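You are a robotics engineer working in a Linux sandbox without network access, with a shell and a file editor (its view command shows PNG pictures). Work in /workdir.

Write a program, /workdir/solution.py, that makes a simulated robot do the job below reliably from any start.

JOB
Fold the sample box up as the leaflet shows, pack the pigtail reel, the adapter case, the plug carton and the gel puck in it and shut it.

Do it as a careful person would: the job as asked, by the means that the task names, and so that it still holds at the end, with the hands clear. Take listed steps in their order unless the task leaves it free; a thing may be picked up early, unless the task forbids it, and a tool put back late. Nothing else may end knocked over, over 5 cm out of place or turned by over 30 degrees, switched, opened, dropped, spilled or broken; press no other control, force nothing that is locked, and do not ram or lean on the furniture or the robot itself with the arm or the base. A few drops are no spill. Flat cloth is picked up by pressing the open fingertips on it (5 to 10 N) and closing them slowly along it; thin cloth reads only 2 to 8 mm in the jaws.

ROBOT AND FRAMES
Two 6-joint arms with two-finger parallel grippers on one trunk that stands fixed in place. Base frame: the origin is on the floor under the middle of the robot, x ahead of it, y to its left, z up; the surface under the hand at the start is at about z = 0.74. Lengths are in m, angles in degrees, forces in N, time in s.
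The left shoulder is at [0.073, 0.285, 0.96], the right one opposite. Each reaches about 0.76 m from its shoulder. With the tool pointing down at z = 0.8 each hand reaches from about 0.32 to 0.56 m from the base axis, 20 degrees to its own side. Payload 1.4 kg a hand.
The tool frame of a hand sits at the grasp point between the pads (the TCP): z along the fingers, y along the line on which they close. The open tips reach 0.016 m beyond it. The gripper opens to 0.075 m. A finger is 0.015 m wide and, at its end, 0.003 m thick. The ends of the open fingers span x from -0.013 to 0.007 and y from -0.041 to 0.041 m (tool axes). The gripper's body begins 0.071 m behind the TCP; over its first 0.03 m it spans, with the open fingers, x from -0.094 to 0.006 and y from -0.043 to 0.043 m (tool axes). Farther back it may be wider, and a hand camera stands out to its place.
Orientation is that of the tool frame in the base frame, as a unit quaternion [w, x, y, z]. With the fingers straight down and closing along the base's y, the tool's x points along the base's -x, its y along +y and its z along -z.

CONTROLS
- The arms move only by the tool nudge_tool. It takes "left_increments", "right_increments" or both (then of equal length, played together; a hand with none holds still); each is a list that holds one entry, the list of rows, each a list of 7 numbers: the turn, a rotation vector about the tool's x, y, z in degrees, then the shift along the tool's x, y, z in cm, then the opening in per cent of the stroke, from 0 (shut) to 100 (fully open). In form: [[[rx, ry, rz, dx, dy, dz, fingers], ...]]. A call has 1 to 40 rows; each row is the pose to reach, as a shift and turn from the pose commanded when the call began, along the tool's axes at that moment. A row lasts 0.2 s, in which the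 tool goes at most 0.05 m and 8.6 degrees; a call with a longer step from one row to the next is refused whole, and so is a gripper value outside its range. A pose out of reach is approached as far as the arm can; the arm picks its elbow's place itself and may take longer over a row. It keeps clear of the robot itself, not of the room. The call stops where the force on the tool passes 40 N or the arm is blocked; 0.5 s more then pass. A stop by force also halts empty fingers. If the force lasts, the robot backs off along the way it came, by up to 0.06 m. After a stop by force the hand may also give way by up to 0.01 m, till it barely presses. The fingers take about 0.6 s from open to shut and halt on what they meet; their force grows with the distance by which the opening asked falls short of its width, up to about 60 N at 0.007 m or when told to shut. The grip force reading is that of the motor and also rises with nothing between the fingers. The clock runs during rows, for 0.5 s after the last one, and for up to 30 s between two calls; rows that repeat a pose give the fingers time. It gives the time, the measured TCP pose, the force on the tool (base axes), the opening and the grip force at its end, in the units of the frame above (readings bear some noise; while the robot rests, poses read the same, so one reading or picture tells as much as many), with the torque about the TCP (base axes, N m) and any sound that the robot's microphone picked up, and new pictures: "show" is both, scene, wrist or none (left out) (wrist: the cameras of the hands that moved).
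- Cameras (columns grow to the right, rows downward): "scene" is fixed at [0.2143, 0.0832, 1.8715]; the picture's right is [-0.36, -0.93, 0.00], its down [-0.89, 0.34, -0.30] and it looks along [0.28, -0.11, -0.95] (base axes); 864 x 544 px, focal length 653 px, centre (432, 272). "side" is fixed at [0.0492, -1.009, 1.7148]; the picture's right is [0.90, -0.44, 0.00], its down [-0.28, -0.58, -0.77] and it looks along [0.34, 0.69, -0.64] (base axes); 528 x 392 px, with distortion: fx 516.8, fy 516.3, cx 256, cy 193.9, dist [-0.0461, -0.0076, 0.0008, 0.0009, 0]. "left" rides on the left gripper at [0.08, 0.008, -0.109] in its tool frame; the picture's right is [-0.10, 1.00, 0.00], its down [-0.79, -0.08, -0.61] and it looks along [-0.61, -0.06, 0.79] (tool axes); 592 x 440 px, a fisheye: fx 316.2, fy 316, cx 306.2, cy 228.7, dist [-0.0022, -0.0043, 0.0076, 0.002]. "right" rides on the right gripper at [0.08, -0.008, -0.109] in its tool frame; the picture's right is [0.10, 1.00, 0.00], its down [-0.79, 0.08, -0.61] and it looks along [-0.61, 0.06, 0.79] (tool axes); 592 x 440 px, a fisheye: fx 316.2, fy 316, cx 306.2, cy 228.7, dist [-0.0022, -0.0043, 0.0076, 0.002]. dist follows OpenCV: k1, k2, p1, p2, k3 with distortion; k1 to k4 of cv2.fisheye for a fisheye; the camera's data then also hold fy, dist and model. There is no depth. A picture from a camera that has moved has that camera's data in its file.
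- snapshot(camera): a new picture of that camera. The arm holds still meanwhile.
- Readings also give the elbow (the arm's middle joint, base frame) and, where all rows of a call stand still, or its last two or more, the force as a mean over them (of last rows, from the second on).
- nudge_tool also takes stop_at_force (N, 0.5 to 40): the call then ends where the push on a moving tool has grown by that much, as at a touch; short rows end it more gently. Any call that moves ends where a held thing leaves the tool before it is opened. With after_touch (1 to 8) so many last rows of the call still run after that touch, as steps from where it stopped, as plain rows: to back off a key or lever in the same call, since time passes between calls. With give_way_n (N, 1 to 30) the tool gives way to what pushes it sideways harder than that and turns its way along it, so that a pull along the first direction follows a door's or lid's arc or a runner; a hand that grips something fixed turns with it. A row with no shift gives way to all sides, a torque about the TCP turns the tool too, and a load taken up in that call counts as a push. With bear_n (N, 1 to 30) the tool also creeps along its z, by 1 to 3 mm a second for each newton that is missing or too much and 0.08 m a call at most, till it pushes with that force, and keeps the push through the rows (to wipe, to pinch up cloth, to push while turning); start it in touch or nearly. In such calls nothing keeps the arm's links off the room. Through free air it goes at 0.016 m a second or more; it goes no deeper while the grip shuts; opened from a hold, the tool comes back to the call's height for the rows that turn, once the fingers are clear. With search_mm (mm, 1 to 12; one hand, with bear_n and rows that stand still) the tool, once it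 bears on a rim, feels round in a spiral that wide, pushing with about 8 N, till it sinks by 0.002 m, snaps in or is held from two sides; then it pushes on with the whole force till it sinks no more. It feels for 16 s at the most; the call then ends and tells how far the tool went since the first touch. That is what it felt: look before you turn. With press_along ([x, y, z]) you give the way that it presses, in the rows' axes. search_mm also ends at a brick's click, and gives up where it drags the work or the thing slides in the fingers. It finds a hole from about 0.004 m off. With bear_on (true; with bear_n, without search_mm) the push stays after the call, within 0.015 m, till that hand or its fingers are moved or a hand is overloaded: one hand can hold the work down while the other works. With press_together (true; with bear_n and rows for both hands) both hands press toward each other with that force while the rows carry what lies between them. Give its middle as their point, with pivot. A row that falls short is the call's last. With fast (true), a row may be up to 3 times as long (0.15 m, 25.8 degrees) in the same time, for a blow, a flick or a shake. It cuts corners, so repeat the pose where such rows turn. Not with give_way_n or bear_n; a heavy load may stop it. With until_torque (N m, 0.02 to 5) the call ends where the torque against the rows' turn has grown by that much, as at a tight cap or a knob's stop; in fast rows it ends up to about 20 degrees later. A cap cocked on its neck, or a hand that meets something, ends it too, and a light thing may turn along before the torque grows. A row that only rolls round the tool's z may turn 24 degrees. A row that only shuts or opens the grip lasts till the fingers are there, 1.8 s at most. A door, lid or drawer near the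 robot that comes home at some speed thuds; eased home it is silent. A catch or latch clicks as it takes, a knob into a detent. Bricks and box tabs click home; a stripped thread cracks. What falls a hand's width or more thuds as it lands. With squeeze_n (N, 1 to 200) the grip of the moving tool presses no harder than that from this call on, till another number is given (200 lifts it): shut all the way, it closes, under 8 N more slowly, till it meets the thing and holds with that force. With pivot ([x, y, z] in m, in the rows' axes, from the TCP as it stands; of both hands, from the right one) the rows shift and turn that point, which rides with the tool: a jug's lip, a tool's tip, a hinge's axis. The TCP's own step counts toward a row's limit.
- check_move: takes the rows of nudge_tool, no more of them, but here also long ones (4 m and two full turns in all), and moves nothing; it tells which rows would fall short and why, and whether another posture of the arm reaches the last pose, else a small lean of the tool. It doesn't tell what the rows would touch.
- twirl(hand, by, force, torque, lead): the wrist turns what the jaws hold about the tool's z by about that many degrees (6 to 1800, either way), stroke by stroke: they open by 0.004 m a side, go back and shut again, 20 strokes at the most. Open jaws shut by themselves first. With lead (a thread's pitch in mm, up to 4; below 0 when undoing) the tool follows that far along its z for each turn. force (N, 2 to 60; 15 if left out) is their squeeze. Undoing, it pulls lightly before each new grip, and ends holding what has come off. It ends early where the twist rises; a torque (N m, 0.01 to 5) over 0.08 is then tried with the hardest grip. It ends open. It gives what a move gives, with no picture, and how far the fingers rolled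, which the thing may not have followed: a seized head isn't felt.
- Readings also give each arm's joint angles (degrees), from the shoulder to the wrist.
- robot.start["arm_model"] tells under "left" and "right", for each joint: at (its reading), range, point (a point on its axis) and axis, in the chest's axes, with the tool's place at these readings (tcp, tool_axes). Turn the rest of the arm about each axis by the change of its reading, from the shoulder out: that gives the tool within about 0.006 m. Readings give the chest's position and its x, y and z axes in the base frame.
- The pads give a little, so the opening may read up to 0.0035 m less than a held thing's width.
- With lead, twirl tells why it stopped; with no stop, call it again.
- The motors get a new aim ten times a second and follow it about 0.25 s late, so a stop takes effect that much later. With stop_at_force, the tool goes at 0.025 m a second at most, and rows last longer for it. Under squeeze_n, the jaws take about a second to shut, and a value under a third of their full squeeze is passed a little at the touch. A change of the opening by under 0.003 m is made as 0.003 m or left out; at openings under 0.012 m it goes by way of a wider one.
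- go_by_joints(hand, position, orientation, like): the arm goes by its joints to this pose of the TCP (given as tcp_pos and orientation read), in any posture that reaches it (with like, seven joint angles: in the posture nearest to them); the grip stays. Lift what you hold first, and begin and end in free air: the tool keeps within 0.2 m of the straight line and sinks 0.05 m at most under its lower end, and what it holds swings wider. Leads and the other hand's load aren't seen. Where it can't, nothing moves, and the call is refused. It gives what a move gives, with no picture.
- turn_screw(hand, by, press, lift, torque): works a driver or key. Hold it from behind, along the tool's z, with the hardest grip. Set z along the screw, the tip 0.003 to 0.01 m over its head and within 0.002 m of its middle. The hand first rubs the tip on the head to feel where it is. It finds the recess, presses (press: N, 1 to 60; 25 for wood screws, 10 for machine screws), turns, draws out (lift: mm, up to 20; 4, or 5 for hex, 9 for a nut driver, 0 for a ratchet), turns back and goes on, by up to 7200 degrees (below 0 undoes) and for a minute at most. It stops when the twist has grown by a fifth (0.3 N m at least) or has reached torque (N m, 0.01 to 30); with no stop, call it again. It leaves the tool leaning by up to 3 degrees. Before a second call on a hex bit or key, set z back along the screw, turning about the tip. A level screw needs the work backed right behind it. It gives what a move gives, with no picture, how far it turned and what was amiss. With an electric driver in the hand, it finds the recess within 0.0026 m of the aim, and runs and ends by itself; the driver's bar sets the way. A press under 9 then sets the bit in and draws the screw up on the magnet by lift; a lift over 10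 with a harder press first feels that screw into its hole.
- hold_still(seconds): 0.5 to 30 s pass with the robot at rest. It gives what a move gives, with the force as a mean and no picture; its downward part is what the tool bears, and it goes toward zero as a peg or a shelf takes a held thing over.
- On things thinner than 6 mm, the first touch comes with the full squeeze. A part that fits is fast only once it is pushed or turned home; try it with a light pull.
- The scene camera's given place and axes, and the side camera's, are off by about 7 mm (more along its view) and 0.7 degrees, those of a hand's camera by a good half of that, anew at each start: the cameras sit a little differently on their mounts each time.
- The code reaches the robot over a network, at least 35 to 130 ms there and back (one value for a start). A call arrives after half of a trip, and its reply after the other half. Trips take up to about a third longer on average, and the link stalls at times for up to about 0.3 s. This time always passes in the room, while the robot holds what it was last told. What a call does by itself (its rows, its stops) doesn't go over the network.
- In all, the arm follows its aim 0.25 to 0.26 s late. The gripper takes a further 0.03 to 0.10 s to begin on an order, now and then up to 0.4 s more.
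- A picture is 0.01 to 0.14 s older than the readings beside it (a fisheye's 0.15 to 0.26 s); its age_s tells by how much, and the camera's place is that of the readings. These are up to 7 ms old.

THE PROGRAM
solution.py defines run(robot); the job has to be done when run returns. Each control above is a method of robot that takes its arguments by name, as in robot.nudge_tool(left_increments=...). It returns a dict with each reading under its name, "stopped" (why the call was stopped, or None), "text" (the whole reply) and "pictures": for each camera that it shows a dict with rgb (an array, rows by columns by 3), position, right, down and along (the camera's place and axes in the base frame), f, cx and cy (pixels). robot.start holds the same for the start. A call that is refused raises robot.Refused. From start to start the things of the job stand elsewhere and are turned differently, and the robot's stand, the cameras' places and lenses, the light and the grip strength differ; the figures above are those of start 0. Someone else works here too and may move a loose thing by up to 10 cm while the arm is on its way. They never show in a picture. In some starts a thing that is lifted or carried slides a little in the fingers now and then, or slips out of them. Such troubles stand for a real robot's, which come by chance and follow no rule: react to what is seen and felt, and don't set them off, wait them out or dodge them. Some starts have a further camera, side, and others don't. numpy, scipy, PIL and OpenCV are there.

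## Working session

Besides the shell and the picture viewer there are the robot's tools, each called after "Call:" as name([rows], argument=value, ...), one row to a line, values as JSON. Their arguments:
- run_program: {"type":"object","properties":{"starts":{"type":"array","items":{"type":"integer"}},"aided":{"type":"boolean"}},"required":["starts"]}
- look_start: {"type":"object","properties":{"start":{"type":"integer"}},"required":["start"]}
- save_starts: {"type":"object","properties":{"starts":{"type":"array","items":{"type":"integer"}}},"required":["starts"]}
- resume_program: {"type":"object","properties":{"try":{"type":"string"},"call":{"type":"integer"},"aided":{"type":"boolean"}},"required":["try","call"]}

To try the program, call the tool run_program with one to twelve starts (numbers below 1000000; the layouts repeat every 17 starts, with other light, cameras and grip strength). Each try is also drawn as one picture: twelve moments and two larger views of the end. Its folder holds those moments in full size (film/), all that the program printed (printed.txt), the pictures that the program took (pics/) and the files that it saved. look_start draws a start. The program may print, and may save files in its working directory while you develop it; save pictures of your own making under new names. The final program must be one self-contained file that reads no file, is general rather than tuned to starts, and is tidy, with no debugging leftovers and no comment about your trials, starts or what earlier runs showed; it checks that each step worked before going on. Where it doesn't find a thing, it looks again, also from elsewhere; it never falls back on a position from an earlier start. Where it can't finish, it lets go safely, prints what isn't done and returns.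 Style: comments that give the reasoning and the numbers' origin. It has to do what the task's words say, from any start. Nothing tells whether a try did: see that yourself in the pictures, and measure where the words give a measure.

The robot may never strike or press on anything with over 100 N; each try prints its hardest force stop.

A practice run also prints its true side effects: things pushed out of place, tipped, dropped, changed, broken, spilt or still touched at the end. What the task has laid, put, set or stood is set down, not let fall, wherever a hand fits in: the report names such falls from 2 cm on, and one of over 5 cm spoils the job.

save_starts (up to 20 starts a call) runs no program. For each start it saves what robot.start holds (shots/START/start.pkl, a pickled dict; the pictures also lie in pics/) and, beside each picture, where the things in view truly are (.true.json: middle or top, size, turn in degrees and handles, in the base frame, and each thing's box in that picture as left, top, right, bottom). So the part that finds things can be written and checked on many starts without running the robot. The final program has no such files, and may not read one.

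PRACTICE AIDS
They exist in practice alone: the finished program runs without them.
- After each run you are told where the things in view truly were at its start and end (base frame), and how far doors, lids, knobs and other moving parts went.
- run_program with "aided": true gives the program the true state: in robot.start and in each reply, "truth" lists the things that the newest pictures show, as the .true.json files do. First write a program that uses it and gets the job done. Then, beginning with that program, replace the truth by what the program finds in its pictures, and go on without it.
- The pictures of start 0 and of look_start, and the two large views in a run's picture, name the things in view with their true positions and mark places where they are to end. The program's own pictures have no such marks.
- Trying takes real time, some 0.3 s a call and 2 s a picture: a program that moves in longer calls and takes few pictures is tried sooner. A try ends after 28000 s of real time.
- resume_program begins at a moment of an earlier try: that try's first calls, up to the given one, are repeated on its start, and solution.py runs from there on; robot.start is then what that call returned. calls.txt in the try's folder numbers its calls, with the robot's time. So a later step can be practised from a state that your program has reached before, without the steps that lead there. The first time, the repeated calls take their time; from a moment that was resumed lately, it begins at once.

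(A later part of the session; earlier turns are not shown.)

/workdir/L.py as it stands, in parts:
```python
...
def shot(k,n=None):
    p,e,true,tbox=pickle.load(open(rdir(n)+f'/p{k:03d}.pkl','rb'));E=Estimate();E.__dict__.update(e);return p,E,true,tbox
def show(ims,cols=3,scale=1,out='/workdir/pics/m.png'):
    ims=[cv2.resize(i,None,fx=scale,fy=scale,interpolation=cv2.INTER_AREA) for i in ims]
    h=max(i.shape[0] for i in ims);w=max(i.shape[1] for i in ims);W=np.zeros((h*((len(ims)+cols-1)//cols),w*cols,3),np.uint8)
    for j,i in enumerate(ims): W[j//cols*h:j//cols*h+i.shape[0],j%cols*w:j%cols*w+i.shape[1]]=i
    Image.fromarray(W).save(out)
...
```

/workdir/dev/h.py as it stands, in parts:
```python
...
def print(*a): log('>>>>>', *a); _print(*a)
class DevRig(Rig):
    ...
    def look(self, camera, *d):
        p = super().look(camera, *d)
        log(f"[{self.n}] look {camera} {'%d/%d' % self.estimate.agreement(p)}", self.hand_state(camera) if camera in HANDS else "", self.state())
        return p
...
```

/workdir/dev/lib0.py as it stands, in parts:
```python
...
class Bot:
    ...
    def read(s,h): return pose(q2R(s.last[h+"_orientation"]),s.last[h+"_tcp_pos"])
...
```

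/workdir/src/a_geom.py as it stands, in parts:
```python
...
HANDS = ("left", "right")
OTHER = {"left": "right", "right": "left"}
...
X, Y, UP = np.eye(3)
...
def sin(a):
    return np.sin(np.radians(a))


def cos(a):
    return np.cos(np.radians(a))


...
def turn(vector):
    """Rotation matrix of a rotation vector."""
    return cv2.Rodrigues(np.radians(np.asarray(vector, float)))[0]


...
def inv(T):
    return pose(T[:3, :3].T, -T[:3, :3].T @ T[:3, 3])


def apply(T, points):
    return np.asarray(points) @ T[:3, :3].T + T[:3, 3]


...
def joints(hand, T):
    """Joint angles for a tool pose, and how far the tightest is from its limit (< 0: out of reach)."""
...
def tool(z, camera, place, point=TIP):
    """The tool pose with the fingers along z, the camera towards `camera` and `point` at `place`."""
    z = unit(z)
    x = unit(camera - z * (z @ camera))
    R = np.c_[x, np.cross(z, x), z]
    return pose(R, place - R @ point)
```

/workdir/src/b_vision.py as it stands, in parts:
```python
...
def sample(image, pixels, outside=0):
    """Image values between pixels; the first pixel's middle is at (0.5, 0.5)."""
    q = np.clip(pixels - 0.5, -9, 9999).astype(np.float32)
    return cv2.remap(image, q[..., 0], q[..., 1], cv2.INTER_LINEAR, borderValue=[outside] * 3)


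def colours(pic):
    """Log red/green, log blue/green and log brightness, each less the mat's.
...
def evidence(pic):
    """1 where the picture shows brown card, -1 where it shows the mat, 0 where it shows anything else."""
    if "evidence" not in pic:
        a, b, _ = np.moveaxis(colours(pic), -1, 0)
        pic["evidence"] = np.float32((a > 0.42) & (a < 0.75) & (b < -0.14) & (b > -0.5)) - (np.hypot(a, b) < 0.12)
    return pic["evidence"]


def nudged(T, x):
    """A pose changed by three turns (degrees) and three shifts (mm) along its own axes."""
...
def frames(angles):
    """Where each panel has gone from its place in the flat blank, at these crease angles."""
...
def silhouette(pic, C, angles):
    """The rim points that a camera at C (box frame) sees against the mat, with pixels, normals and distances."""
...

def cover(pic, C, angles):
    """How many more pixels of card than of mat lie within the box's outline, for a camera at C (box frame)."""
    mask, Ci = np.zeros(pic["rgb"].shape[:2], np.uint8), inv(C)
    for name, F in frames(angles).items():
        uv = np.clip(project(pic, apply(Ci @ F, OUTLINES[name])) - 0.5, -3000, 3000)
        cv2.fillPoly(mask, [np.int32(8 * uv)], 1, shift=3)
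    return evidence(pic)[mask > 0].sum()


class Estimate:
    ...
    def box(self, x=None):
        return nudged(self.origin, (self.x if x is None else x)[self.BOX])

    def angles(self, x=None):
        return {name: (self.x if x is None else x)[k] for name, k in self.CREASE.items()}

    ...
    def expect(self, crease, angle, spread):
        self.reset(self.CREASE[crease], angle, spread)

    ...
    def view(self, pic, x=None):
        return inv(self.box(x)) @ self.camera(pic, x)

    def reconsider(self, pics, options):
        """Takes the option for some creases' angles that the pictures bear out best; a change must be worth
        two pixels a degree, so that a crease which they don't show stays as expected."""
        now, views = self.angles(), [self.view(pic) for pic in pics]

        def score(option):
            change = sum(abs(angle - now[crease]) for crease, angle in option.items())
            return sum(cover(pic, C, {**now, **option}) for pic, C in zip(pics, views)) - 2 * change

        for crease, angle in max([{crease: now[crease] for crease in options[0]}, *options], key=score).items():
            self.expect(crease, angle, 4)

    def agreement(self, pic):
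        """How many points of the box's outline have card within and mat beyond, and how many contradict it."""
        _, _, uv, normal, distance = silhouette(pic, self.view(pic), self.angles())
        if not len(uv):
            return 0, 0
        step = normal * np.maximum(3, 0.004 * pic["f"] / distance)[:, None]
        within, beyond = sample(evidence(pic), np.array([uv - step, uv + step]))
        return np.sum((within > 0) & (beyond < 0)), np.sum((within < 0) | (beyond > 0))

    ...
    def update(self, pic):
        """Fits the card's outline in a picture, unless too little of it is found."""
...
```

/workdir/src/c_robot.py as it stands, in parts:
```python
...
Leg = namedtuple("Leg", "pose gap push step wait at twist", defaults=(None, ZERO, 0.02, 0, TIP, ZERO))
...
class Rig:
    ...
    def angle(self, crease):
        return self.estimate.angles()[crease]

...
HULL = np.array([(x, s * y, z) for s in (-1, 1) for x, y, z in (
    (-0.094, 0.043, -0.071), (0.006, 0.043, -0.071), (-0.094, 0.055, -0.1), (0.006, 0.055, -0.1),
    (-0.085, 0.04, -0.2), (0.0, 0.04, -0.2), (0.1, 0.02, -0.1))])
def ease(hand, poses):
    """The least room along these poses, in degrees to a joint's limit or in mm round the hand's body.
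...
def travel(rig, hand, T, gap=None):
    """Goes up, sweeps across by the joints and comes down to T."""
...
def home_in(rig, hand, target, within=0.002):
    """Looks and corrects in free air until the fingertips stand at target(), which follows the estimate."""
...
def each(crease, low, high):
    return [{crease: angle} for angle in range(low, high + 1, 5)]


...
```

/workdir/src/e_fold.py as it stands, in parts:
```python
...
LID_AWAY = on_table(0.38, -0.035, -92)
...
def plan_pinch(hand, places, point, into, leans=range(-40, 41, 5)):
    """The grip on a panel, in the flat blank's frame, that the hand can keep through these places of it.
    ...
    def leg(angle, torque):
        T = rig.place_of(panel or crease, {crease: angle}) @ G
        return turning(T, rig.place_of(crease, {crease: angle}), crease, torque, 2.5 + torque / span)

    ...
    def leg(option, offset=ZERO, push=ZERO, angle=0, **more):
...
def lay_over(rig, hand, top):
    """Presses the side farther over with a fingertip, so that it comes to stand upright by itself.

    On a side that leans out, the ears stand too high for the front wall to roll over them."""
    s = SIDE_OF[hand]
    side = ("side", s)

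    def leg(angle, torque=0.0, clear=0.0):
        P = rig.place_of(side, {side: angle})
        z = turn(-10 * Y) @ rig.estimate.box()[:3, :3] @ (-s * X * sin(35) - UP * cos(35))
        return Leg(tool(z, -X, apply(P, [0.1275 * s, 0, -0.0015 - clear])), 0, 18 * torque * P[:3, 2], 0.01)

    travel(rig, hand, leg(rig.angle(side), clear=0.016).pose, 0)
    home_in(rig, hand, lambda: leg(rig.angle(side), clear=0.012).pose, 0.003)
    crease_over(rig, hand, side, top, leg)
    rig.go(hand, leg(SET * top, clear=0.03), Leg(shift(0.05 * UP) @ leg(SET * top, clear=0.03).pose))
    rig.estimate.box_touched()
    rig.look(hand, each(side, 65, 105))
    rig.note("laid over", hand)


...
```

```bash
cd /workdir && cat lg lgs v.py L.py dry.py; ls runs | tail -5; ./mk; ls dev
```

```text
#!/bin/bash
cat $(ls -d /workdir/runs/*|tail -1)/log.txt
#!/bin/bash
# lgs N : logs of the last N runs, without looks
for d in $(ls -d /workdir/runs/*|tail -$1); do echo "##### $d"; grep -v " look " $d/log.txt | grep -E "${2:-.}" | cut -c1-${3:-200}; done
exec(open('L.py').read())
n=int(sys.argv[1]); ks=[int(k) for k in sys.argv[2:]]
show([shot(k,n)[0]['rgb'] for k in ks],3 if len(ks)!=4 else 2,0.7)
import glob,sys,pickle,json,time
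for f in sorted(glob.glob('/workdir/src/[a-f]_*.py')): exec(open(f).read())
from PIL import Image
np.set_printoptions(precision=3, suppress=True, linewidth=200)
def rdir(n=None): return sorted(glob.glob('/workdir/runs/*'))[-1] if n is None else glob.glob(f'/workdir/runs/{n:03d}_*')[0]
def load(n=None): return pickle.load(open(rdir(n)+'/log.pkl','rb'))
def shot(k,n=None):
    p,e,true,tbox=pickle.load(open(rdir(n)+f'/p{k:03d}.pkl','rb'));E=Estimate();E.__dict__.update(e);return p,E,true,tbox
def show(ims,cols=3,scale=1,out='/workdir/pics/m.png'):
    ims=[cv2.resize(i,None,fx=scale,fy=scale,interpolation=cv2.INTER_AREA) for i in ims]
    h=max(i.shape[0] for i in ims);w=max(i.shape[1] for i in ims);W=np.zeros((h*((len(ims)+cols-1)//cols),w*cols,3),np.uint8)
    for j,i in enumerate(ims): W[j//cols*h:j//cols*h+i.shape[0],j%cols*w:j%cols*w+i.shape[1]]=i
    Image.fromarray(W).save(out)
def truth(s):
    T={}
    for f in glob.glob(f'/workdir/shots/{s}/pics/*.true.json'):
        for t in json.load(open(f))['things']: T[t['name']]=t
    return T
def start(s): return pickle.load(open(f'/workdir/shots/{s}/start.pkl','rb'))
def overlay(p,E,scale=1):
    im=cv2.resize(p['rgb'],None,fx=scale,fy=scale,interpolation=cv2.INTER_CUBIC);panel,P,uv,n,d=silhouette(p,inv(E.box())@E.camera(p),E.angles())[:5]
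    for u in uv: cv2.circle(im,(int(u[0]*scale),int(u[1]*scale)),0 if scale==1 else 1,(255,0,0),-1)
    return im
# python3 dry.py : plays solution.py from resume.txt on a make-believe robot, to catch reach errors
import os,sys; os.makedirs('/tmp/dry',exist_ok=True); os.chdir('/tmp/dry'); open('log.txt','w').close()
exec(open('/workdir/solution.py').read())
def call(self,control,**a):
    self.n+=1
    for h,arm in self.arms.items():
        arm.reading=tool_at(h,arm.aim); arm.gap_read=arm.gap or 0.0025
        if h+"_increments" in a:
            self.rows=getattr(self,"rows",0)+len(a[h+"_increments"][0])
    return dict(self.reply,stopped=None,text="")
DevRig.call=call; DevRig.picture=lambda self,*a:None; DevRig.look=lambda self,c:dict.fromkeys(PANELS,30)
DevRig.mark=lambda self,n:log("mark",n,self.n,self.rows)
_e=easiest
def easiest(hand,options,poses_of,cost=lambda o:0):
    try: r=_e(hand,options,poses_of,cost)
    except Trouble:
        b=max(options,key=lambda o:ease(hand,poses_of(o))); log("best",b,[(round(ease(hand,[T])),np.round(joints(hand,T)[0]).astype(int).tolist()) for T in poses_of(b)]); raise
    log("easiest",hand,r,round(ease(hand,poses_of(r)))); return r
exec(open('/workdir/dryx.py').read())
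class R: start={"time":9}
run(R); print("".join(l for l in open('log.txt') if not l.startswith("["))[-3000:])
051_start8
052_start8
053_start8
054_start8
055_start8
aid0.py
box0.py
cam0.py
e1.py
e10.py
e11.py
e2.py
e3.py
e4.py
e5.py
e6.py
e7.py
e8.py
e9.py
f1.py
f2.py
f3.py
f4.py
f5.py
fin0.py
h.py
kin0.py
lib0.py
p1.py
```

Call:
run_program(starts=[8], aided=true)

```text
start 8: the program ran to its end; ended at 471 s after 342 calls; force stops 0; side effects: none; picture: runs/056_start8/film.png
truly, at the start (base frame, m): sample box middle [0.405, -0.031, 0.741], turned -89.0 degrees; pigtail reel middle [0.48, 0.312, 0.75], turned 4.0 degrees; sample box inside top [0.406, -0.031, 0.743], turned -89.0 degrees; adapter case middle [0.579, -0.227, 0.75], turned -121.0 degrees; plug carton middle [0.269, 0.209, 0.749], turned -17.0 degrees; gel puck middle [0.45, -0.275, 0.749], turned 174.0 degrees; sample box left front ear middle [0.302, 0.082, 0.741], turned to -0.0 degrees (shut 90.0, open 0.0); sample box left side middle [0.403, 0.083, 0.741], turned to 0.0 degrees (shut 90.0, open 0.0); sample box front wall middle [0.305, -0.032, 0.741], turned to -0.0 degrees (shut 90.0, open 0.0); sample box wall top middle [0.279, -0.032, 0.741], turned to -0.0 degrees (shut 90.0, open 0.0); sample box inner wall middle [0.254, -0.032, 0.741], turned to 0.0 degrees (shut 90.0, open 0.0); sample box left back ear middle [0.502, 0.084, 0.741], turned to 0.0 degrees (shut 90.0, open 0.0); sample box back wall middle [0.504, -0.03, 0.741], turned to -0.0 degrees (shut 90.0, open 0.0); sample box right front ear middle [0.304, -0.146, 0.741], turned to -0.0 degrees (shut 90.0, open 0.0); sample box left lid wing middle [0.6, 0.076, 0.741], turned to 0.0 degrees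 (shut 90.0, open 0.0); sample box right side middle [0.406, -0.145, 0.741], turned to 0.0 degrees (shut 90.0, open 0.0)
truly, at the end (base frame, m): sample box middle [0.379, -0.038, 0.742], turned -90.0 degrees; pigtail reel middle [0.357, 0.427, 0.75], turned 10.0 degrees; sample box inside top [0.381, -0.038, 0.743], turned -90.0 degrees; adapter case middle [0.442, -0.424, 0.75], turned -180.0 degrees; plug carton middle [0.464, 0.425, 0.749], turned 0.0 degrees; gel puck middle [0.365, -0.428, 0.749], turned 83.0 degrees; sample box right side middle [0.379, -0.136, 0.763], turned to 75.1 degrees (shut 90.0, open 0.0); sample box right front ear middle [0.277, -0.136, 0.763], turned to -0.3 degrees (shut 90.0, open 0.0); sample box right back ear middle [0.477, -0.133, 0.764], turned to 7.4 degrees (shut 90.0, open 0.0); sample box left front ear middle [0.277, 0.059, 0.763], turned to -0.0 degrees (shut 90.0, open 0.0); sample box left side middle [0.379, 0.059, 0.763], turned to 75.3 degrees (shut 90.0, open 0.0); sample box front wall middle [0.28, -0.038, 0.742], turned to 0.4 degrees (shut 90.0, open 0.0); sample box right lid wing middle [0.575, -0.143, 0.742], turned to 0.0 degrees (shut 90.0, open 0.0); sample box wall top middle [0.254, -0.038, 0.742], turned to -0.0 degrees (shut 90.0, open 0.0); sample box inner wall middle [0.228, -0.038, 0.742], turned to -0.0 degrees (shut 90.0, open 0.0); sample box left back ear middle [0.477, 0.053, 0.765], turned to 13.2 degrees (shut 90.0, open 0.0)
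truly, parts that move: sample box left front ear turns from 90 (shut) to 0 (open) degrees: -0 at the start, -0 to 0.4 on the way, -0 at the end; sample box left side turns from 90 (shut) to 0 (open) degrees: 0 at the start, 0 to 130.7 on the way, 75.3 at the end; sample box front wall turns from 90 (shut) to 0 (open) degrees: -0 at the start, -0 to 0.6 on the way, 0.4 at the end; sample box wall top turns from 90 (shut) to 0 (open) degrees: -0 at the start, -0 to -0 on the way, -0 at the end; sample box inner wall turns from 90 (shut) to 0 (open) degrees: 0 at the start, 0 to 0 on the way, -0 at the end; sample box left back ear turns from 90 (shut) to 0 (open) degrees: 0 at the start, -1.2 to 86.3 on the way, 13.2 at the end; sample box back wall turns from 90 (shut) to 0 (open) degrees: -0 at the start, -1.5 to 2.7 on the way, -0 at the end; sample box right front ear turns from 90 (shut) to 0 (open) degrees: -0 at the start, -0.4 to -0 on the way, -0.3 at the end
While folding the ears in: the box isn't as it was last seen.
While folding the ears in: the box isn't as it was last seen.
While folding the ears in: the box isn't as it was last seen.
While folding the ears in: the box isn't as it was last seen.
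```

```bash
cd /workdir && ./lg | cut -c1-220 | head -120
```

```text
[6] survey: 290/16 210/4 229/3 box 0.405 -0.031 0 y-89 t0 e[-1  3  0]-0 
[18] pigtail reel put down: [0.357, 0.427, 0.75] 10.0 0 err [3. 3.] l tip[-462  -37   63] miss[-3  1 -2][0 0 0] g63.8/0 F[ 0  1 -1] box 0.405 -0.031 0 y-89 t0 e[-1  3  0]-0 
[29] gel puck put down: [0.365, -0.428, 0.749] 83.0 0 err [-5. -2.] r tip[403 -47  66] miss[2 1 0][ 0 -1  0] g51.9/0 F[0 0 0] box 0.405 -0.031 0 y-89 t0 e[-1  3  0]-0 
[43] adapter case put down: [0.442, -0.424, 0.75] -180.0 0 err [ 8. -6.] r tip[403  42  65] miss[ 1  0 -2][0 0 0] g55.9/0 F[0 0 0] box 0.405 -0.031 0 y-89 t0 e[-1  3  0]-0 
[54] plug carton put down: [0.464, 0.425, 0.749] 0.0 0 err [-4.  5.] l tip[-460   63   63] miss[-2  2 -2][0 0 0] g46.4/0 F[ 0 -1 -1] box 0.405 -0.031 0 y-89 t0 e[-1  3  0]-0 
[60] survey: 290/17 200/3 219/2 box 0.405 -0.031 0 y-89 t0 e[-1  2  0]-0 
=== mark clear_table call 61 t=99
[65] look left 154/33 l tip[-77  35  31] miss[ 0 -1  2][0 0 0] g0.4/0 F[-1 -1  1] box 0.405 -0.031 0 y-89 t0 e[1 2 0]-0 
[67] look right 148/31 r tip[81 43 38] miss[-3 -2 -4][0 0 0] g0.0/17 F[ 0 -1  0] box 0.405 -0.031 0 y-89 t0 e[-5 -2  0]-1 
[74] survey: 291/12 169/4 216/13 box 0.389 -0.032 1 y-91 t0 e[-4 -3 -1]-0 
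=== mark lay_out call 75 t=122
[78] look left 135/22 l tip[-44  32  33] miss[-3  2  4][0 0 0] g8.0/0 F[-1 -1  0] box 0.389 -0.032 1 y-91 t0 e[-4 -3 -1]-0 
[82] look right 70/13 r tip[123 113  15] miss[-1  0 -3][0 0 0] g46.4/0 F[0 0 1] box 0.389 -0.032 0 y-91 t0 e[-5 -3  0]-0 
[85] look right 69/10 r tip[123 106   8] miss[ 2 -4 -6][-1  0  0] g46.4/0 F[-1  4  0] box 0.389 -0.032 0 y-91 t0 e[-5 -3  0]-0 
[88] look right 67/13 r tip[121 113  17] miss[1 2 1][0 0 0] g46.4/0 F[-1  2 -2] box 0.389 -0.032 0 y-91 t0 e[-5 -3  0]-0 
[91] at the edge: r tip[104 105   1] miss[-6 -1 -3][0 0 0] g43.7/4 F[7 7 1] box 0.389 -0.032 0 y-91 t0 e[-5 -3  0]-0 
[93] lift 16 [124. 113.  14.]: r tip[104 103  17] miss[-6 -1  2][0 1 0] g43.5/3 F[4 7 0] box 0.388 -0.031 0 y-91 t0 e[-4 -4  0]-0 S+=5/-0 E++=15/-0
[95] lift 24 [123. 111.  21.]: r tip[103 100  24] miss[-6 -2  3][0 1 0] g43.5/3 F[4 7 1] box 0.388 -0.031 0 y-91 t0 e[-4 -4  0]-0 E++=23/-0
[97] lift 32 [123. 108.  25.]: r tip[103  98  29] miss[-7 -1  2][0 1 0] g43.5/3 F[3 7 2] box 0.388 -0.031 0 y-91 t0 e[-4 -4  0]-0 E++=29/-0
[99] lift 40 [122. 107.  28.]: r tip[102  97  31] miss[-8  1  0][0 1 0] g43.5/3 F[4 6 2] box 0.388 -0.031 0 y-91 t0 e[-4 -4  0]-0 E++=32/-0
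[101] lift 48 [121. 104.  33.]: r tip[101  94  36] miss[-9  2  0][1 1 0] g43.5/2 F[4 6 2] box 0.388 -0.031 0 y-91 t0 e[-4 -4  0]-0 E++=38/-0
[105] look right 83/12 r tip[137 105  39] miss[ 3 -2  2][0 0 0] g46.2/0 F[ 0 -3 -1] box 0.388 -0.031 0 y-91 t0 e[-4 -5  0]-1 S+=1/-0 E++=18/15
[108] look right 151/3 r tip[146 100  28] miss[ 0 -2 -3][0 0 0] g39.1/0 F[-1 -2  1] box 0.388 -0.031 0 y-91 t0 e[-4 -4  0]-1 
[111] look right 146/4 r tip[144 105  30] miss[1 1 2][0 0 0] g39.1/0 F[0 0 1] box 0.388 -0.031 0 y-91 t0 e[-4 -4  0]-1 E++=18/17
[114] look right 152/2 r tip[140 102  29] miss[-1  0  0][0 0 0] g39.1/0 F[-1  0  2] box 0.388 -0.031 0 y-91 t0 e[-4 -4  0]-1 
[116] under: r tip[111 102  19] miss[ 6 -1 -1][-1  0  0] g39.3/1 F[6 0 2] box 0.388 -0.031 0 y-91 t0 e[-4 -4  0]-1 S+=3/-0 E++=28/17
[118] pinched: r tip[114 106  14] miss[ 5  3 -1][ 0 -1 -1] g2.1/60 F[-2 -2  3] box 0.387 -0.030 0 y-91 t0 e[-3 -5  0]-1 S+=36/-0 E++=-0/0
[123] held: r tip[ 72 100  16] miss[-3 -3 -1][-1  1  0] g2.1/60 F[ 2 -1  4] box 0.384 -0.028 1 y-92 t0 e[ 0 -7 -1]0 S+=131/35 E++=2/0
[130] survey: 287/12 149/9 242/12 box 0.377 -0.034 1 y-93 t0 e[-4 -3 -1]-1 S+=76/76 E++=7/9
[133] look right 130/10 r tip[44 31 36] miss[ 1 -1  2][0 0 0] g0.0/46 F[0 0 1] box 0.377 -0.034 1 y-93 t0 e[-4 -3 -1]-1 
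[137] look left 57/22 l tip[-123  111   18] miss[-2  1  6][0 0 0] g45.1/0 F[-1 -5  0] box 0.377 -0.034 0 y-93 t0 e[-4 -3  0]-1 
[140] look left 56/22 l tip[-122  113   18] miss[-1  2  2][0 0 0] g45.1/0 F[-1 -3  1] box 0.377 -0.034 0 y-93 t0 e[-4 -3  0]-1 
[143] look left 58/21 l tip[-122  111   16] miss[-1  0  0][0 0 0] g45.1/0 F[-1  0  1] box 0.377 -0.034 0 y-93 t0 e[-4 -3  0]-1 
[145] at the edge: l tip[-107  100    4] miss[ 3 -5  0][-1 -1  0] g45.8/4 F[-8  4  3] box 0.377 -0.034 0 y-93 t0 e[-4 -3  0]-1 
[147] lift 16 [-127.  109.   10.]: l tip[-107   99   14] miss[ 2 -5 -2][-1 -1  0] g45.8/3 F[-5  6 -1] box 0.377 -0.034 0 y-93 t0 e[-4 -3  0]-1 S-=3/-0 E-+=12/-0
[149] lift 24 [-126.  108.   14.]: l tip[-107   98   18] miss[ 3 -4 -4][-1 -1  0] g45.8/3 F[-5  6 -1] box 0.377 -0.034 0 y-93 t0 e[-4 -3  0]-1 E-+=16/-0
[151] lift 32 [-126.  108.   19.]: l tip[-106   98   22] miss[ 3 -2 -4][-1 -1  0] g45.8/4 F[-5  6  0] box 0.377 -0.034 0 y-93 t0 e[-4 -3  0]-1 S-=5/-0 E-+=24/-0
[153] lift 40 [-125.  105.   25.]: l tip[-105   95   29] miss[ 5 -1 -3][-1 -1  0] g45.8/3 F[-6  6  1] box 0.377 -0.034 0 y-93 t0 e[-4 -3  0]-1 E-+=35/-0
[155] lift 48 [-123.  100.   30.]: l tip[-104   90   34] miss[ 6 -3 -2][-1 -1  0] g45.6/2 F[-4  6  0] box 0.377 -0.034 0 y-93 t0 e[-4 -3  0]-1 E-+=56/-0
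[157] lift 56 [-94.  81.  29.]: l tip[-75  71  34] miss[ 35 -16  -5][-3 -5 -1] g45.1/0 F[1 5 0] box 0.377 -0.034 0 y-93 t0 e[-4 -3  0]-1 S-=1/-0 E-+=86/-0
[160] look left 64/20 l tip[-134   97   50] miss[ 0 -4 -7][-1 -1  0] g45.1/0 F[-1 -2 -1] box 0.377 -0.034 0 y-93 t0 e[-4 -3  0]-0 E-+=43/41
[163] look left 122/8 l tip[-149  100   28] miss[-2 -1 -4][-1  0  0] g41.2/0 F[ 0 -2  1] box 0.377 -0.034 0 y-93 t0 e[-4 -3  0]-0 
[166] look left 114/6 l tip[-147  103   27] miss[-5  0 -1][0 0 0] g41.2/0 F[ 0 -1  2] box 0.377 -0.034 0 y-93 t0 e[-4 -3  0]-1 
[169] look left 119/5 l tip[-142  103   28] miss[-1  0  0][0 0 0] g41.2/0 F[ 0 -1  1] box 0.377 -0.034 0 y-93 t0 e[-4 -3  0]-1 
[171] under: l tip[-105  106   21] miss[-1  3  0][1 0 1] g40.3/1 F[-5 -1  2] box 0.377 -0.034 0 y-93 t0 e[-4 -3  0]-1 S-=4/-0
[173] pinched: l tip[-115  108   11] miss[-6  5 -3][1 1 1] g3.8/18 F[ 0 -1  4] box 0.376 -0.035 0 y-92 t0 e[-3 -2  0]-2 S-=32/-0 E-+=-1/0
[178] held: l tip[-73 104  20] miss[2 1 2][ 1 -1  0] g2.7/12 F[-3 -1  4] box 0.373 -0.038 1 y-91 t0 e[ 0  1 -1]-3 S-=131/35
[185] survey: 279/4 187/5 222/17 box 0.369 -0.034 1 y-91 t0 e[-4 -4 -1]-1 S-=75/75 E-+=13/15
=== mark sides_up call 186 t=256
[189] look right 146/8 r tip[59  1 33] miss[-1 -2  0][0 0 0] g0.0/42 F[0 0 1] box 0.369 -0.034 1 y-91 t0 e[-4 -4 -1]-1 
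[193] look left 131/10 l tip[-121    2   26] miss[ 1  2 -3][0 0 0] g0.0/46 F[1 0 0] box 0.369 -0.034 0 y-91 t0 e[-4 -4  0]-1 
[196] look left 129/16 l tip[-119   -1   29] miss[-3  0 -3][0 0 0] g0.0/46 F[ 1 -1 -1] box 0.369 -0.034 0 y-91 t0 e[-4 -4  0]-1 
[199] look left 127/13 l tip[-115    1   34] miss[0 1 1][0 0 0] g0.0/45 F[ 0  1 -1] box 0.369 -0.034 0 y-91 t0 e[-4 -4  0]-1 
[202] held: l tip[-90  -3   8] miss[-30  -3 -14][-1  6  2] g0.0/46 F[-11  -2   6] box 0.369 -0.035 0 y-91 t0 e[-4 -3  0]-1 S-=99/75
[206] look left 163/16 l tip[-127    0   88] miss[-1  1  2][1 0 0] g0.0/46 F[ 0  0 -1] box 0.369 -0.035 0 y-91 t0 e[-4 -3  0]-1 S-=75/90
[207] laid over: l tip[-127    0   88] miss[-1  1  2][1 0 0] g0.0/46 F[ 0  0 -1] box 0.369 -0.035 0 y-91 t0 e[-4 -3  0]-1 
[210] look left 74/55 l tip[-81 100  68] miss[2 1 5][1 0 0] g49.8/0 F[ 1 -1  1] box 0.369 -0.035 0 y-91 t0 e[-4 -3  0]-1 
>>>>> While folding the ears in: the box isn't as it was last seen.
[224] survey: 269/5 188/7 224/17 box 0.369 -0.038 1 y-91 t0 e[-5 -4 -1]-0 S+=73/75 S-=75/74
[227] look right 139/6 r tip[57  1 31] miss[-1 -1 -1][0 0 0] g0.0/40 F[0 0 1] box 0.369 -0.038 1 y-91 t0 e[-5 -4 -1]-0 
[231] look left 132/13 l tip[-123    4   33] miss[0 3 3][0 0 0] g0.0/43 F[0 0 0] box 0.369 -0.038 0 y-91 t0 e[-5 -4  0]-0 
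[234] look left 128/11 l tip[-116    2   33] miss[0 2 1][0 0 0] g0.0/43 F[0 0 1] box 0.369 -0.038 0 y-91 t0 e[-5 -4  0]-0 
[237] held: l tip[-92  -3   2] miss[-31  -3 -19][-1  7  2] g0.0/43 F[-12  -2   6] box 0.369 -0.039 0 y-91 t0 e[-5 -3  0]-0 S-=81/74
[241] look left 165/19 l tip[-126   -1   89] miss[-2  1  3][1 0 0] g0.0/43 F[ 1  0 -1] box 0.369 -0.039 0 y-91 t0 e[-5 -3  0]-1 S-=75/90
[242] laid over: l tip[-126   -1   89] miss[-2  1  3][1 0 0] g0.0/43 F[ 1  0 -1] box 0.369 -0.039 0 y-91 t0 e[-5 -3  0]-1 
[245] look left 73/52 l tip[-81 100  63] miss[4 1 0][1 0 0] g49.6/0 F[1 1 1] box 0.369 -0.039 0 y-91 t0 e[-5 -3  0]-1 
>>>>> While folding the ears in: the box isn't as it was last seen.
[259] survey: 269/6 183/5 228/19 box 0.368 -0.042 1 y-90 t0 e[-5 -4 -1]-1 S-=75/74
[262] look right 192/30 r tip[111   1  62] miss[-2 -1  1][0 0 0] g34.0/0 F[0 0 1] box 0.368 -0.042 1 y-90 t0 e[-5 -4 -1]-1 
[265] look right 194/24 r tip[106   0  57] miss[0 0 1][0 0 0] g34.0/0 F[0 0 0] box 0.368 -0.042 1 y-90 t0 e[-5 -4 -1]-1 
[268] pinched: r tip[98  1 21] miss[2 1 0][0 0 0] g2.1/60 F[ 1 -1  3] box 0.368 -0.042 0 y-90 t0 e[-5 -4  0]-1 S+=75/75
[272] look right 199/19 r tip[107   5  65] miss[1 1 2][0 0 0] g30.0/0 F[-1  0 -1] box 0.380 -0.033 1 y-91 t0 e[-5 -5 -1]-1 
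[275] look right 143/5 r tip[54  2 35] miss[-3  0  1][0 0 0] g0.0/46 F[1 0 1] box 0.380 -0.033 1 y-91 t0 e[-5 -4 -1]-1 
[279] look left 129/17 l tip[-120   -3   29] miss[ 2 -3 -1][0 0 0] g0.0/44 F[0 0 0] box 0.379 -0.033 0 y-91 t0 e[-4 -4  0]-1 
[282] look left 131/15 l tip[-118    0   32] miss[-1 -1  0][0 0 0] g0.0/44 F[-1 -1  1] box 0.379 -0.033 0 y-91 t0 e[-4 -4  0]-1 
[285] held: l tip[-92  -2   1] miss[-32  -2 -20][-2  7  2] g0.0/44 F[-11  -1   6] box 0.379 -0.033 0 y-91 t0 e[-4 -4  0]-1 S-=81/75
[289] look left 163/17 l tip[-125    2   87] miss[0 3 1][1 0 0] g0.0/45 F[ 1  0 -1] box 0.379 -0.034 0 y-91 t0 e[-4 -3  0]-1 S-=75/90
[290] laid over: l tip[-125    2   87] miss[0 3 1][1 0 0] g0.0/45 F[ 1  0 -1] box 0.379 -0.034 0 y-91 t0 e[-4 -3  0]-1 
[293] look left 77/50 l tip[-80 104  75] miss[ 4  5 13][ 2 -1  0] g49.6/0 F[1 1 0] box 0.379 -0.034 0 y-91 t0 e[-4 -3  0]-1 
>>>>> While folding the ears in: the box isn't as it was last seen.
[307] survey: 285/4 192/4 234/12 box 0.379 -0.037 1 y-90 t0 e[-5 -3 -1]-1 S-=75/75
[310] look right 141/6 r tip[57 -2 32] miss[-2 -4 -1][0 0 0] g0.0/46 F[-1  0  0] box 0.379 -0.037 1 y-90 t0 e[-5 -3 -1]-1 
[314] look left 131/16 l tip[-119    1   32] miss[3 1 2][0 0 0] g0.0/44 F[-1  1  0] box 0.379 -0.037 0 y-90 t0 e[-5 -3  0]-1 
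[317] look left 129/15 l tip[-115    1   30] miss[ 0  1 -2][0 0 1] g0.0/45 F[-1 -1  1] box 0.379 -0.036 0 y-90 t0 e[-5 -4  0]-1 
[320] held: l tip[-92   0   2] miss[-31   0 -20][-1  7  2] g0.0/45 F[-12  -1   6] box 0.379 -0.037 0 y-90 t0 e[-5 -3  0]-1 S-=81/75
[324] look left 163/17 l tip[-124   -1   88] miss[0 0 2][1 0 0] g0.0/44 F[ 0  0 -1] box 0.379 -0.037 0 y-90 t0 e[-5 -3  0]-1 S-=75/90
[325] laid over: l tip[-124   -1   88] miss[0 0 2][1 0 0] g0.0/44 F[ 0  0 -1] box 0.379 -0.037 0 y-90 t0 e[-5 -3  0]-1 
[328] look left 77/49 l tip[-83 103  68] miss[3 3 6][1 0 0] g49.8/0 F[-1 -1  1] box 0.379 -0.037 0 y-90 t0 e[-5 -3  0]-1 
>>>>> While folding the ears in: the box isn't as it was last seen.
[342] survey: 284/5 191/6 234/11 box 0.379 -0.038 1 y-90 t0 e[-5 -4 -1]-1 S-=75/75
Traceback (most recent call last):
  File "solution.py", line 2098, in stages
    for n, f in fs: f(rig); rig.mark(n)
                    ~^^^^^
  File "solution.py", line 1948, in ears_in
    until(rig, "folding the ears in", lambda: fold_ears(rig, hand), lambda: min(map(rig.angle, ears)) > 70,
    ~~~~~^^^^^^^^^^^^^^^^^^^^^^^^^^^^^^^^^^^^^^^^^^^^^^^^^^^^^^^^^^^^^^^^^^^^^^^^^^^^^^^^^^^^^^^^^^^^^^^^^^
  File "solution.py", line 973, in until
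    raise Trouble(f"{what} hasn't worked")
<run_path>.Trouble: folding the ears in hasn't worked
```

```bash
cd /workdir && cat >> L.py <<'EOF'
def agree_img(k,n=None,upd=True):
    p,E,true,tbox=shot(k,n)
    if upd: E.update(p)
    _, _, uv, normal, distance = silhouette(p, E.view(p), E.angles())
    step = normal * np.maximum(3, 0.004 * p["f"] / distance)[:, None]
    within, beyond = sample(evidence(p), np.array([uv - step, uv + step]))
    im=p['rgb'].copy()
    for u,w,b in zip(uv,within,beyond):
        cv2.circle(im,(int(u[0]),int(u[1])),2,(255,0,0) if w<0 else (255,0,255) if b>0 else (0,255,0) if w>0 and b<0 else (255,255,0),-1)
    return im
EOF
cat > va.py <<'EOF'
exec(open('L.py').read())
n=int(sys.argv[1]); ks=[int(k) for k in sys.argv[2:]]
show([agree_img(k,n) for k in ks],3 if len(ks)!=4 else 2,0.8)
EOF
python3 va.py 56 65 137 82 210
```

```text
(no output)
```

View /workdir/pics/m.png

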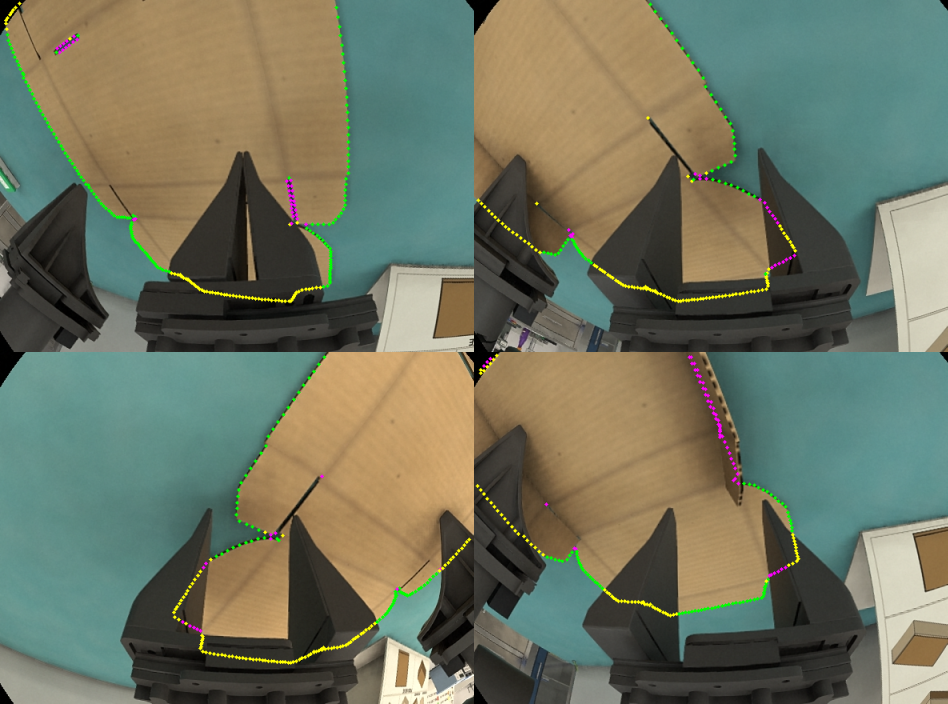

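```bash
cd /workdir && python3 - <<'EOF'
import re
p='src/b_vision.py'; s=open(p).read()
s=s.replace('''    """1 where the picture shows brown card, -1 where it shows the mat, 0 where it shows anything else."""
    if "evidence" not in pic:
        a, b, _ = np.moveaxis(colours(pic), -1, 0)
        pic["evidence"] = np.float32((a > 0.42) & (a < 0.75) & (b < -0.14) & (b > -0.5)) - (np.hypot(a, b) < 0.12)
''','''    """1 where the picture shows brown card, -1 where it shows the mat, 0 where it shows anything else.

    The black fingers reflect brown light too, but are darker than card in the shade."""
    if "evidence" not in pic:
        a, b, light = np.moveaxis(colours(pic), -1, 0)
        card = (a > 0.42) & (a < 0.75) & (b < -0.14) & (b > -0.5) & (light > -0.65)
        pic["evidence"] = np.float32(card) - (np.hypot(a, b) < 0.12)
''')
s=s.replace('''def cover(pic, C, angles):
    """How many more pixels of card than of mat lie within the box's outline, for a camera at C (box frame)."""
''','''def drawn(pic, C, angles):
    """1 at the pixels that the box covers for a camera at C (box frame)."""
''').replace('''    return evidence(pic)[mask > 0].sum()
''','''    return mask
''')
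s=s.replace('''            return sum(cover(pic, C, {**now, **option}) for pic, C in zip(pics, views)) - 2 * change''',
'''            covers = [evidence(pic)[drawn(pic, C, {**now, **option}) > 0].sum() for pic, C in zip(pics, views)]
            return sum(covers) - 2 * change''')
s=s.replace('''        """Takes the option for some creases' angles that the pictures bear out best; a change must be worth
        two pixels a degree, so that a crease which they don't show stays as expected."""''','''        """Takes the option for some creases' angles with which the box covers the most card and the least mat.

        A change must be worth two pixels a degree, so that a crease which isn't in view stays as expected."""''')
s=s.replace('''        return np.sum((within > 0) & (beyond < 0)), np.sum((within < 0) | (beyond > 0))''',
'''        clear = sample(drawn(pic, self.view(pic), self.angles()), (uv + step)[None])[0] == 0
        return np.sum((within > 0) & (beyond < 0)), np.sum((within < 0) | clear & (beyond > 0))''')
open(p,'w').write(s)
p='src/e_fold.py'; s=open(p).read()
s=s.replace('''        z = turn(-10 * Y) @ rig.estimate.box()[:3, :3] @ (-s * X * sin(35) - UP * cos(35))
        return Leg(tool(z, -X, apply(P, [0.1275 * s, 0, -0.0015 - clear])), 0, 18 * torque * P[:3, 2], 0.01)
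''','''        T = tool(turn(-10 * Y) @ -UP, -X, apply(P, [0.1285 * s, 0, -0.003 - clear]))
        return Leg(T, 0, torque / 0.037 * P[:3, 2], 0.01)
''')
s=s.replace('''    On a side that leans out, the ears stand too high for the front wall to roll over them."""''','''    On a side that leans out, the ears stand too high for the front wall to roll over them. The finger stays
    upright, since a slanting one would give way down the wall and lose its lever."""''')
s=s.replace('''    travel(rig, hand, leg(rig.angle(side), clear=0.016).pose, 0)
    home_in(rig, hand, lambda: leg(rig.angle(side), clear=0.012).pose, 0.003)''','''    travel(rig, hand, leg(rig.angle(side), clear=0.02).pose, 0)
    home_in(rig, hand, lambda: leg(rig.angle(side), clear=0.016).pose, 0.003)''')
s=s.replace("rig.look(hand, each(side, 65, 105))","rig.estimate.expect(side, rig.angle(side), 8)\n    rig.look(hand)")
open(p,'w').write(s)
EOF
cat > t.py <<'EOF'
exec(open('L.py').read())
for k in (65,137,82,210,206,241):
    p,E,true,tbox=shot(k,56); E.update(p); print(k,E.agreement(p))
EOF
python3 t.py; python3 va.py 56 206 193; ./mk; echo "056_start8 sides_up" > resume.txt
```

```text
65 (np.int64(154), np.int64(1))
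137 (np.int64(56), np.int64(2))
82 (np.int64(70), np.int64(5))
210 (np.int64(73), np.int64(43))
206 (np.int64(163), np.int64(5))
241 (np.int64(164), np.int64(4))
```

View /workdir/pics/m.png

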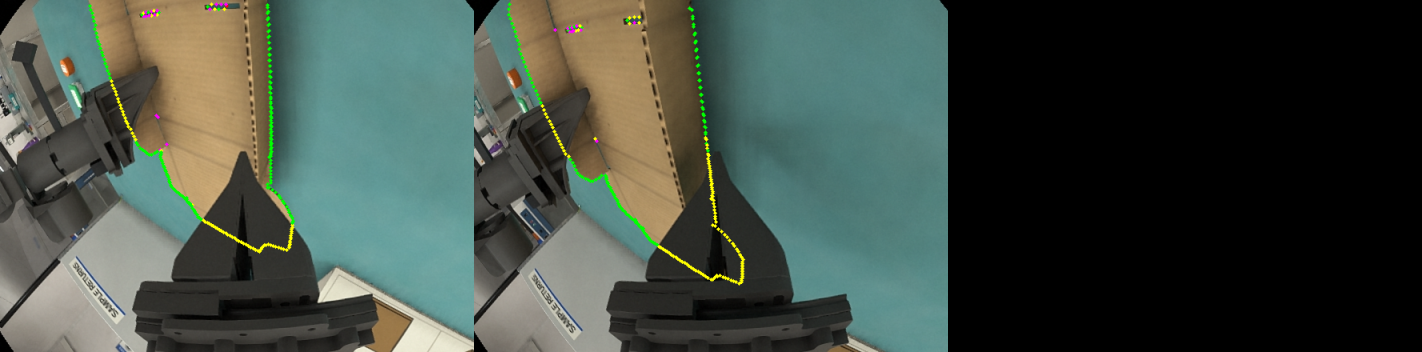

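```bash
cd /workdir && python3 - <<'EOF'
p='src/e_fold.py'; s=open(p).read()
s=s.replace("rig.estimate.expect(side, rig.angle(side), 8)\n    rig.look(hand)","rig.look(hand)\n    rig.look(OTHER[hand], each(side, 65, 105))")
open(p,'w').write(s)
EOF
./mk
```

```text
(no output)
```

Call:
resume_program(try="056_start8", call=186, aided=true)

```text
start 8: the program ran to its end; ended at 439 s after 142 calls; force stops 0; side effects: none; picture: runs/057_start8/film.png
truly, at the start (base frame, m): sample box middle [0.405, -0.031, 0.741], turned -89.0 degrees; pigtail reel middle [0.48, 0.312, 0.75], turned 4.0 degrees; sample box inside top [0.406, -0.031, 0.743], turned -89.0 degrees; adapter case middle [0.579, -0.227, 0.75], turned -121.0 degrees; plug carton middle [0.269, 0.209, 0.749], turned -17.0 degrees; gel puck middle [0.45, -0.275, 0.749], turned 174.0 degrees; sample box left front ear middle [0.302, 0.082, 0.741], turned to -0.0 degrees (shut 90.0, open 0.0); sample box left side middle [0.403, 0.083, 0.741], turned to 0.0 degrees (shut 90.0, open 0.0); sample box front wall middle [0.305, -0.032, 0.741], turned to -0.0 degrees (shut 90.0, open 0.0); sample box wall top middle [0.279, -0.032, 0.741], turned to -0.0 degrees (shut 90.0, open 0.0); sample box inner wall middle [0.254, -0.032, 0.741], turned to 0.0 degrees (shut 90.0, open 0.0); sample box left back ear middle [0.502, 0.084, 0.741], turned to 0.0 degrees (shut 90.0, open 0.0); sample box back wall middle [0.504, -0.03, 0.741], turned to -0.0 degrees (shut 90.0, open 0.0); sample box right front ear middle [0.304, -0.146, 0.741], turned to -0.0 degrees (shut 90.0, open 0.0); sample box left lid wing middle [0.6, 0.076, 0.741], turned to 0.0 degrees (shut 90.0, open 0.0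); sample box right side middle [0.406, -0.145, 0.741], turned to 0.0 degrees (shut 90.0, open 0.0)
truly, at the end (base frame, m): sample box middle [0.382, -0.035, 0.742], turned -90.0 degrees; pigtail reel middle [0.357, 0.427, 0.75], turned 10.0 degrees; sample box inside top [0.384, -0.035, 0.743], turned -90.0 degrees; adapter case middle [0.442, -0.424, 0.75], turned -180.0 degrees; plug carton middle [0.464, 0.425, 0.749], turned 0.0 degrees; gel puck middle [0.365, -0.428, 0.749], turned 83.0 degrees; sample box right side middle [0.382, -0.134, 0.763], turned to 72.6 degrees (shut 90.0, open 0.0); sample box right front ear middle [0.28, -0.133, 0.763], turned to -0.3 degrees (shut 90.0, open 0.0); sample box right back ear middle [0.48, -0.131, 0.764], turned to 7.4 degrees (shut 90.0, open 0.0); sample box left front ear middle [0.281, 0.062, 0.763], turned to -0.0 degrees (shut 90.0, open 0.0); sample box left side middle [0.383, 0.062, 0.763], turned to 75.3 degrees (shut 90.0, open 0.0); sample box front wall middle [0.283, -0.035, 0.742], turned to 0.4 degrees (shut 90.0, open 0.0); sample box right lid wing middle [0.578, -0.141, 0.742], turned to 0.1 degrees (shut 90.0, open 0.0); sample box wall top middle [0.257, -0.035, 0.742], turned to -0.0 degrees (shut 90.0, open 0.0); sample box inner wall middle [0.232, -0.035, 0.742], turned to -0.0 degrees (shut 90.0, open 0.0); sample box left back ear middle [0.481, 0.056, 0.765], turned to 13.2 degrees (shut 90.0, open 0.0)
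truly, parts that move: sample box left front ear turns from 90 (shut) to 0 (open) degrees: -0 at the start, -0 to 0.4 on the way, -0 at the end; sample box left side turns from 90 (shut) to 0 (open) degrees: 0 at the start, 0 to 130.7 on the way, 75.3 at the end; sample box front wall turns from 90 (shut) to 0 (open) degrees: -0 at the start, -0 to 0.4 on the way, 0.4 at the end; sample box wall top turns from 90 (shut) to 0 (open) degrees: -0 at the start, -0 to -0 on the way, -0 at the end; sample box inner wall turns from 90 (shut) to 0 (open) degrees: 0 at the start, 0 to 0 on the way, -0 at the end; sample box left back ear turns from 90 (shut) to 0 (open) degrees: 0 at the start, -1.2 to 86.3 on the way, 13.2 at the end; sample box back wall turns from 90 (shut) to 0 (open) degrees: -0 at the start, -1.9 to 2.7 on the way, -0 at the end; sample box right front ear turns from 90 (shut) to 0 (open) degrees: -0 at the start, -0.4 to -0 on the way, -0.3 at the end
While folding the ears in: the box isn't as it was last seen.
While folding the ears in: the box isn't as it was last seen.
While folding the ears in: the box isn't as it was last seen.
While folding the ears in: the box isn't as it was last seen.
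```

```bash
cd /workdir && ./lgs 1 . 190 | head -90
```

```text
##### /workdir/runs/057_start8
[202] held: l tip[-86  -1  21] miss[-25  -1  -2][-1  5  0] g0.0/46 F[-8 -3  4] box 0.369 -0.034 1 y-91 t0 e[-4 -4 -1]-1 S-=106/75
[209] laid over: l tip[-122    1   88] miss[0 1 2][0 0 0] g0.0/46 F[ 0  0 -2] box 0.369 -0.035 0 y-91 t0 e[-5 -2  0]-1 
>>>>> While folding the ears in: the box isn't as it was last seen.
[226] survey: 211/109 162/2 92/41 box 0.369 -0.037 1 y-90 t0 e[-4  5 -1]-4 S+=73/75 E--=-0/5 E-+=13/13
>>>>> While folding the ears in: the box isn't as it was last seen.
[238] survey: 269/4 69/80 131/1 box 0.369 -0.037 1 y-90 t0 e[-5 -6 -1]-1 S-=75/74 E--=-0/-1 E-+=13/15
[254] held: l tip[-86  -1  20] miss[-24  -2  -2][-1  4  1] g0.0/44 F[-8 -2  6] box 0.369 -0.037 1 y-90 t0 e[-5 -6 -1]-1 back=-2/0 S-=106/74
[261] laid over: l tip[-122   -1   87] miss[-1 -1  2][0 0 0] g0.0/44 F[ 0  0 -1] box 0.369 -0.038 0 y-90 t0 e[-5 -4  0]-2 
>>>>> While folding the ears in: the box isn't as it was last seen.
[278] survey: 266/3 177/0 132/2 box 0.368 -0.040 1 y-90 t0 e[-4 -6 -1]-1 S-=75/74
[287] pinched: r tip[97  0 21] miss[0 0 1][0 0 0] g2.1/60 F[0 0 4] box 0.368 -0.039 0 y-90 t0 e[-4 -7  0]-1 S+=75/75
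[304] held: l tip[-85  -2  21] miss[-26  -2  -2][-1  5  1] g0.0/40 F[-7 -1  6] box 0.383 -0.032 1 y-91 t0 e[-4 -5 -1]-1 back=-2/0 S-=106/75
[311] laid over: l tip[-125   -1   88] miss[-3  0  2][0 0 0] g0.0/41 F[-1 -1 -1] box 0.383 -0.032 0 y-91 t0 e[-4 -3  0]-1 
>>>>> While folding the ears in: the box isn't as it was last seen.
[328] survey: 286/2 182/1 143/1 box 0.382 -0.035 1 y-90 t0 e[-4 -6 -1]-1 S+=73/74 S-=75/74
Traceback (most recent call last):
  File "solution.py", line 2106, in stages
    for n, f in fs: f(rig); rig.mark(n)
                    ~^^^^^
  File "solution.py", line 1956, in ears_in
    until(rig, "folding the ears in", lambda: fold_ears(rig, hand), lambda: min(map(rig.angle, ears)) > 70,
    ~~~~~^^^^^^^^^^^^^^^^^^^^^^^^^^^^^^^^^^^^^^^^^^^^^^^^^^^^^^^^^^^^^^^^^^^^^^^^^^^^^^^^^^^^^^^^^^^^^^^^^^
  File "solution.py", line 979, in until
    raise Trouble(f"{what} hasn't worked")
<run_path>.Trouble: folding the ears in hasn't worked
```

```bash
cd /workdir && cat > t.py <<'EOF'
exec(open('L.py').read())
for s in (-1,1):
  side=("side",s)
  for hand in HANDS:
    for top in (150,160):
      places=[LID_AWAY@frames({side:a})[side] for a in (72,90,110,130,top)]
      try:
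        G=plan_pinch(hand,places,(0.1115*s,0),-s*X)
        print(s,hand,top,G[:3,2],G[:3,0],[round(ease(hand,[P@G])) for P in places],joints(hand,places[-1]@G)[0].round(), (apply(inv(LID_AWAY)@places[-1]@G,HULL)[[0,2,4,6,7,9,11,13]][:,[0,2]]*1000).round().tolist())
      except Trouble as e: print(s,hand,top,e)
EOF
python3 t.py
```

```text
-1 left 150 the left hand can't reach
-1 left 160 the left hand can't reach
-1 right 150 [0.94  0.342 0.   ] [ 0.342 -0.94  -0.   ] [7, 48, 67, 44, 8] [ 31.  50. 130. -57.  60.  61.] [[46.0, 31.0], [76.0, 35.0], [147.0, 93.0], [1.0, 32.0], [3.0, 106.0], [21.0, 130.0], [107.0, 162.0], [-19.0, 66.0]]
-1 right 160 the right hand can't reach
1 left 150 the left hand can't reach
1 left 160 the left hand can't reach
1 right 150 [-0.866  0.5    0.   ] [-0.5   -0.866  0.   ] [31, 42, 52, 37, 5] [ 52.  73.  63.  80. 148.  57.] [[-11.0, 110.0], [-26.0, 133.0], [-105.0, 161.0], [40.0, 54.0], [-54.0, 36.0], [-81.0, 38.0], [-145.0, 92.0], [20.0, 20.0]]
1 right 160 the right hand can't reach
```

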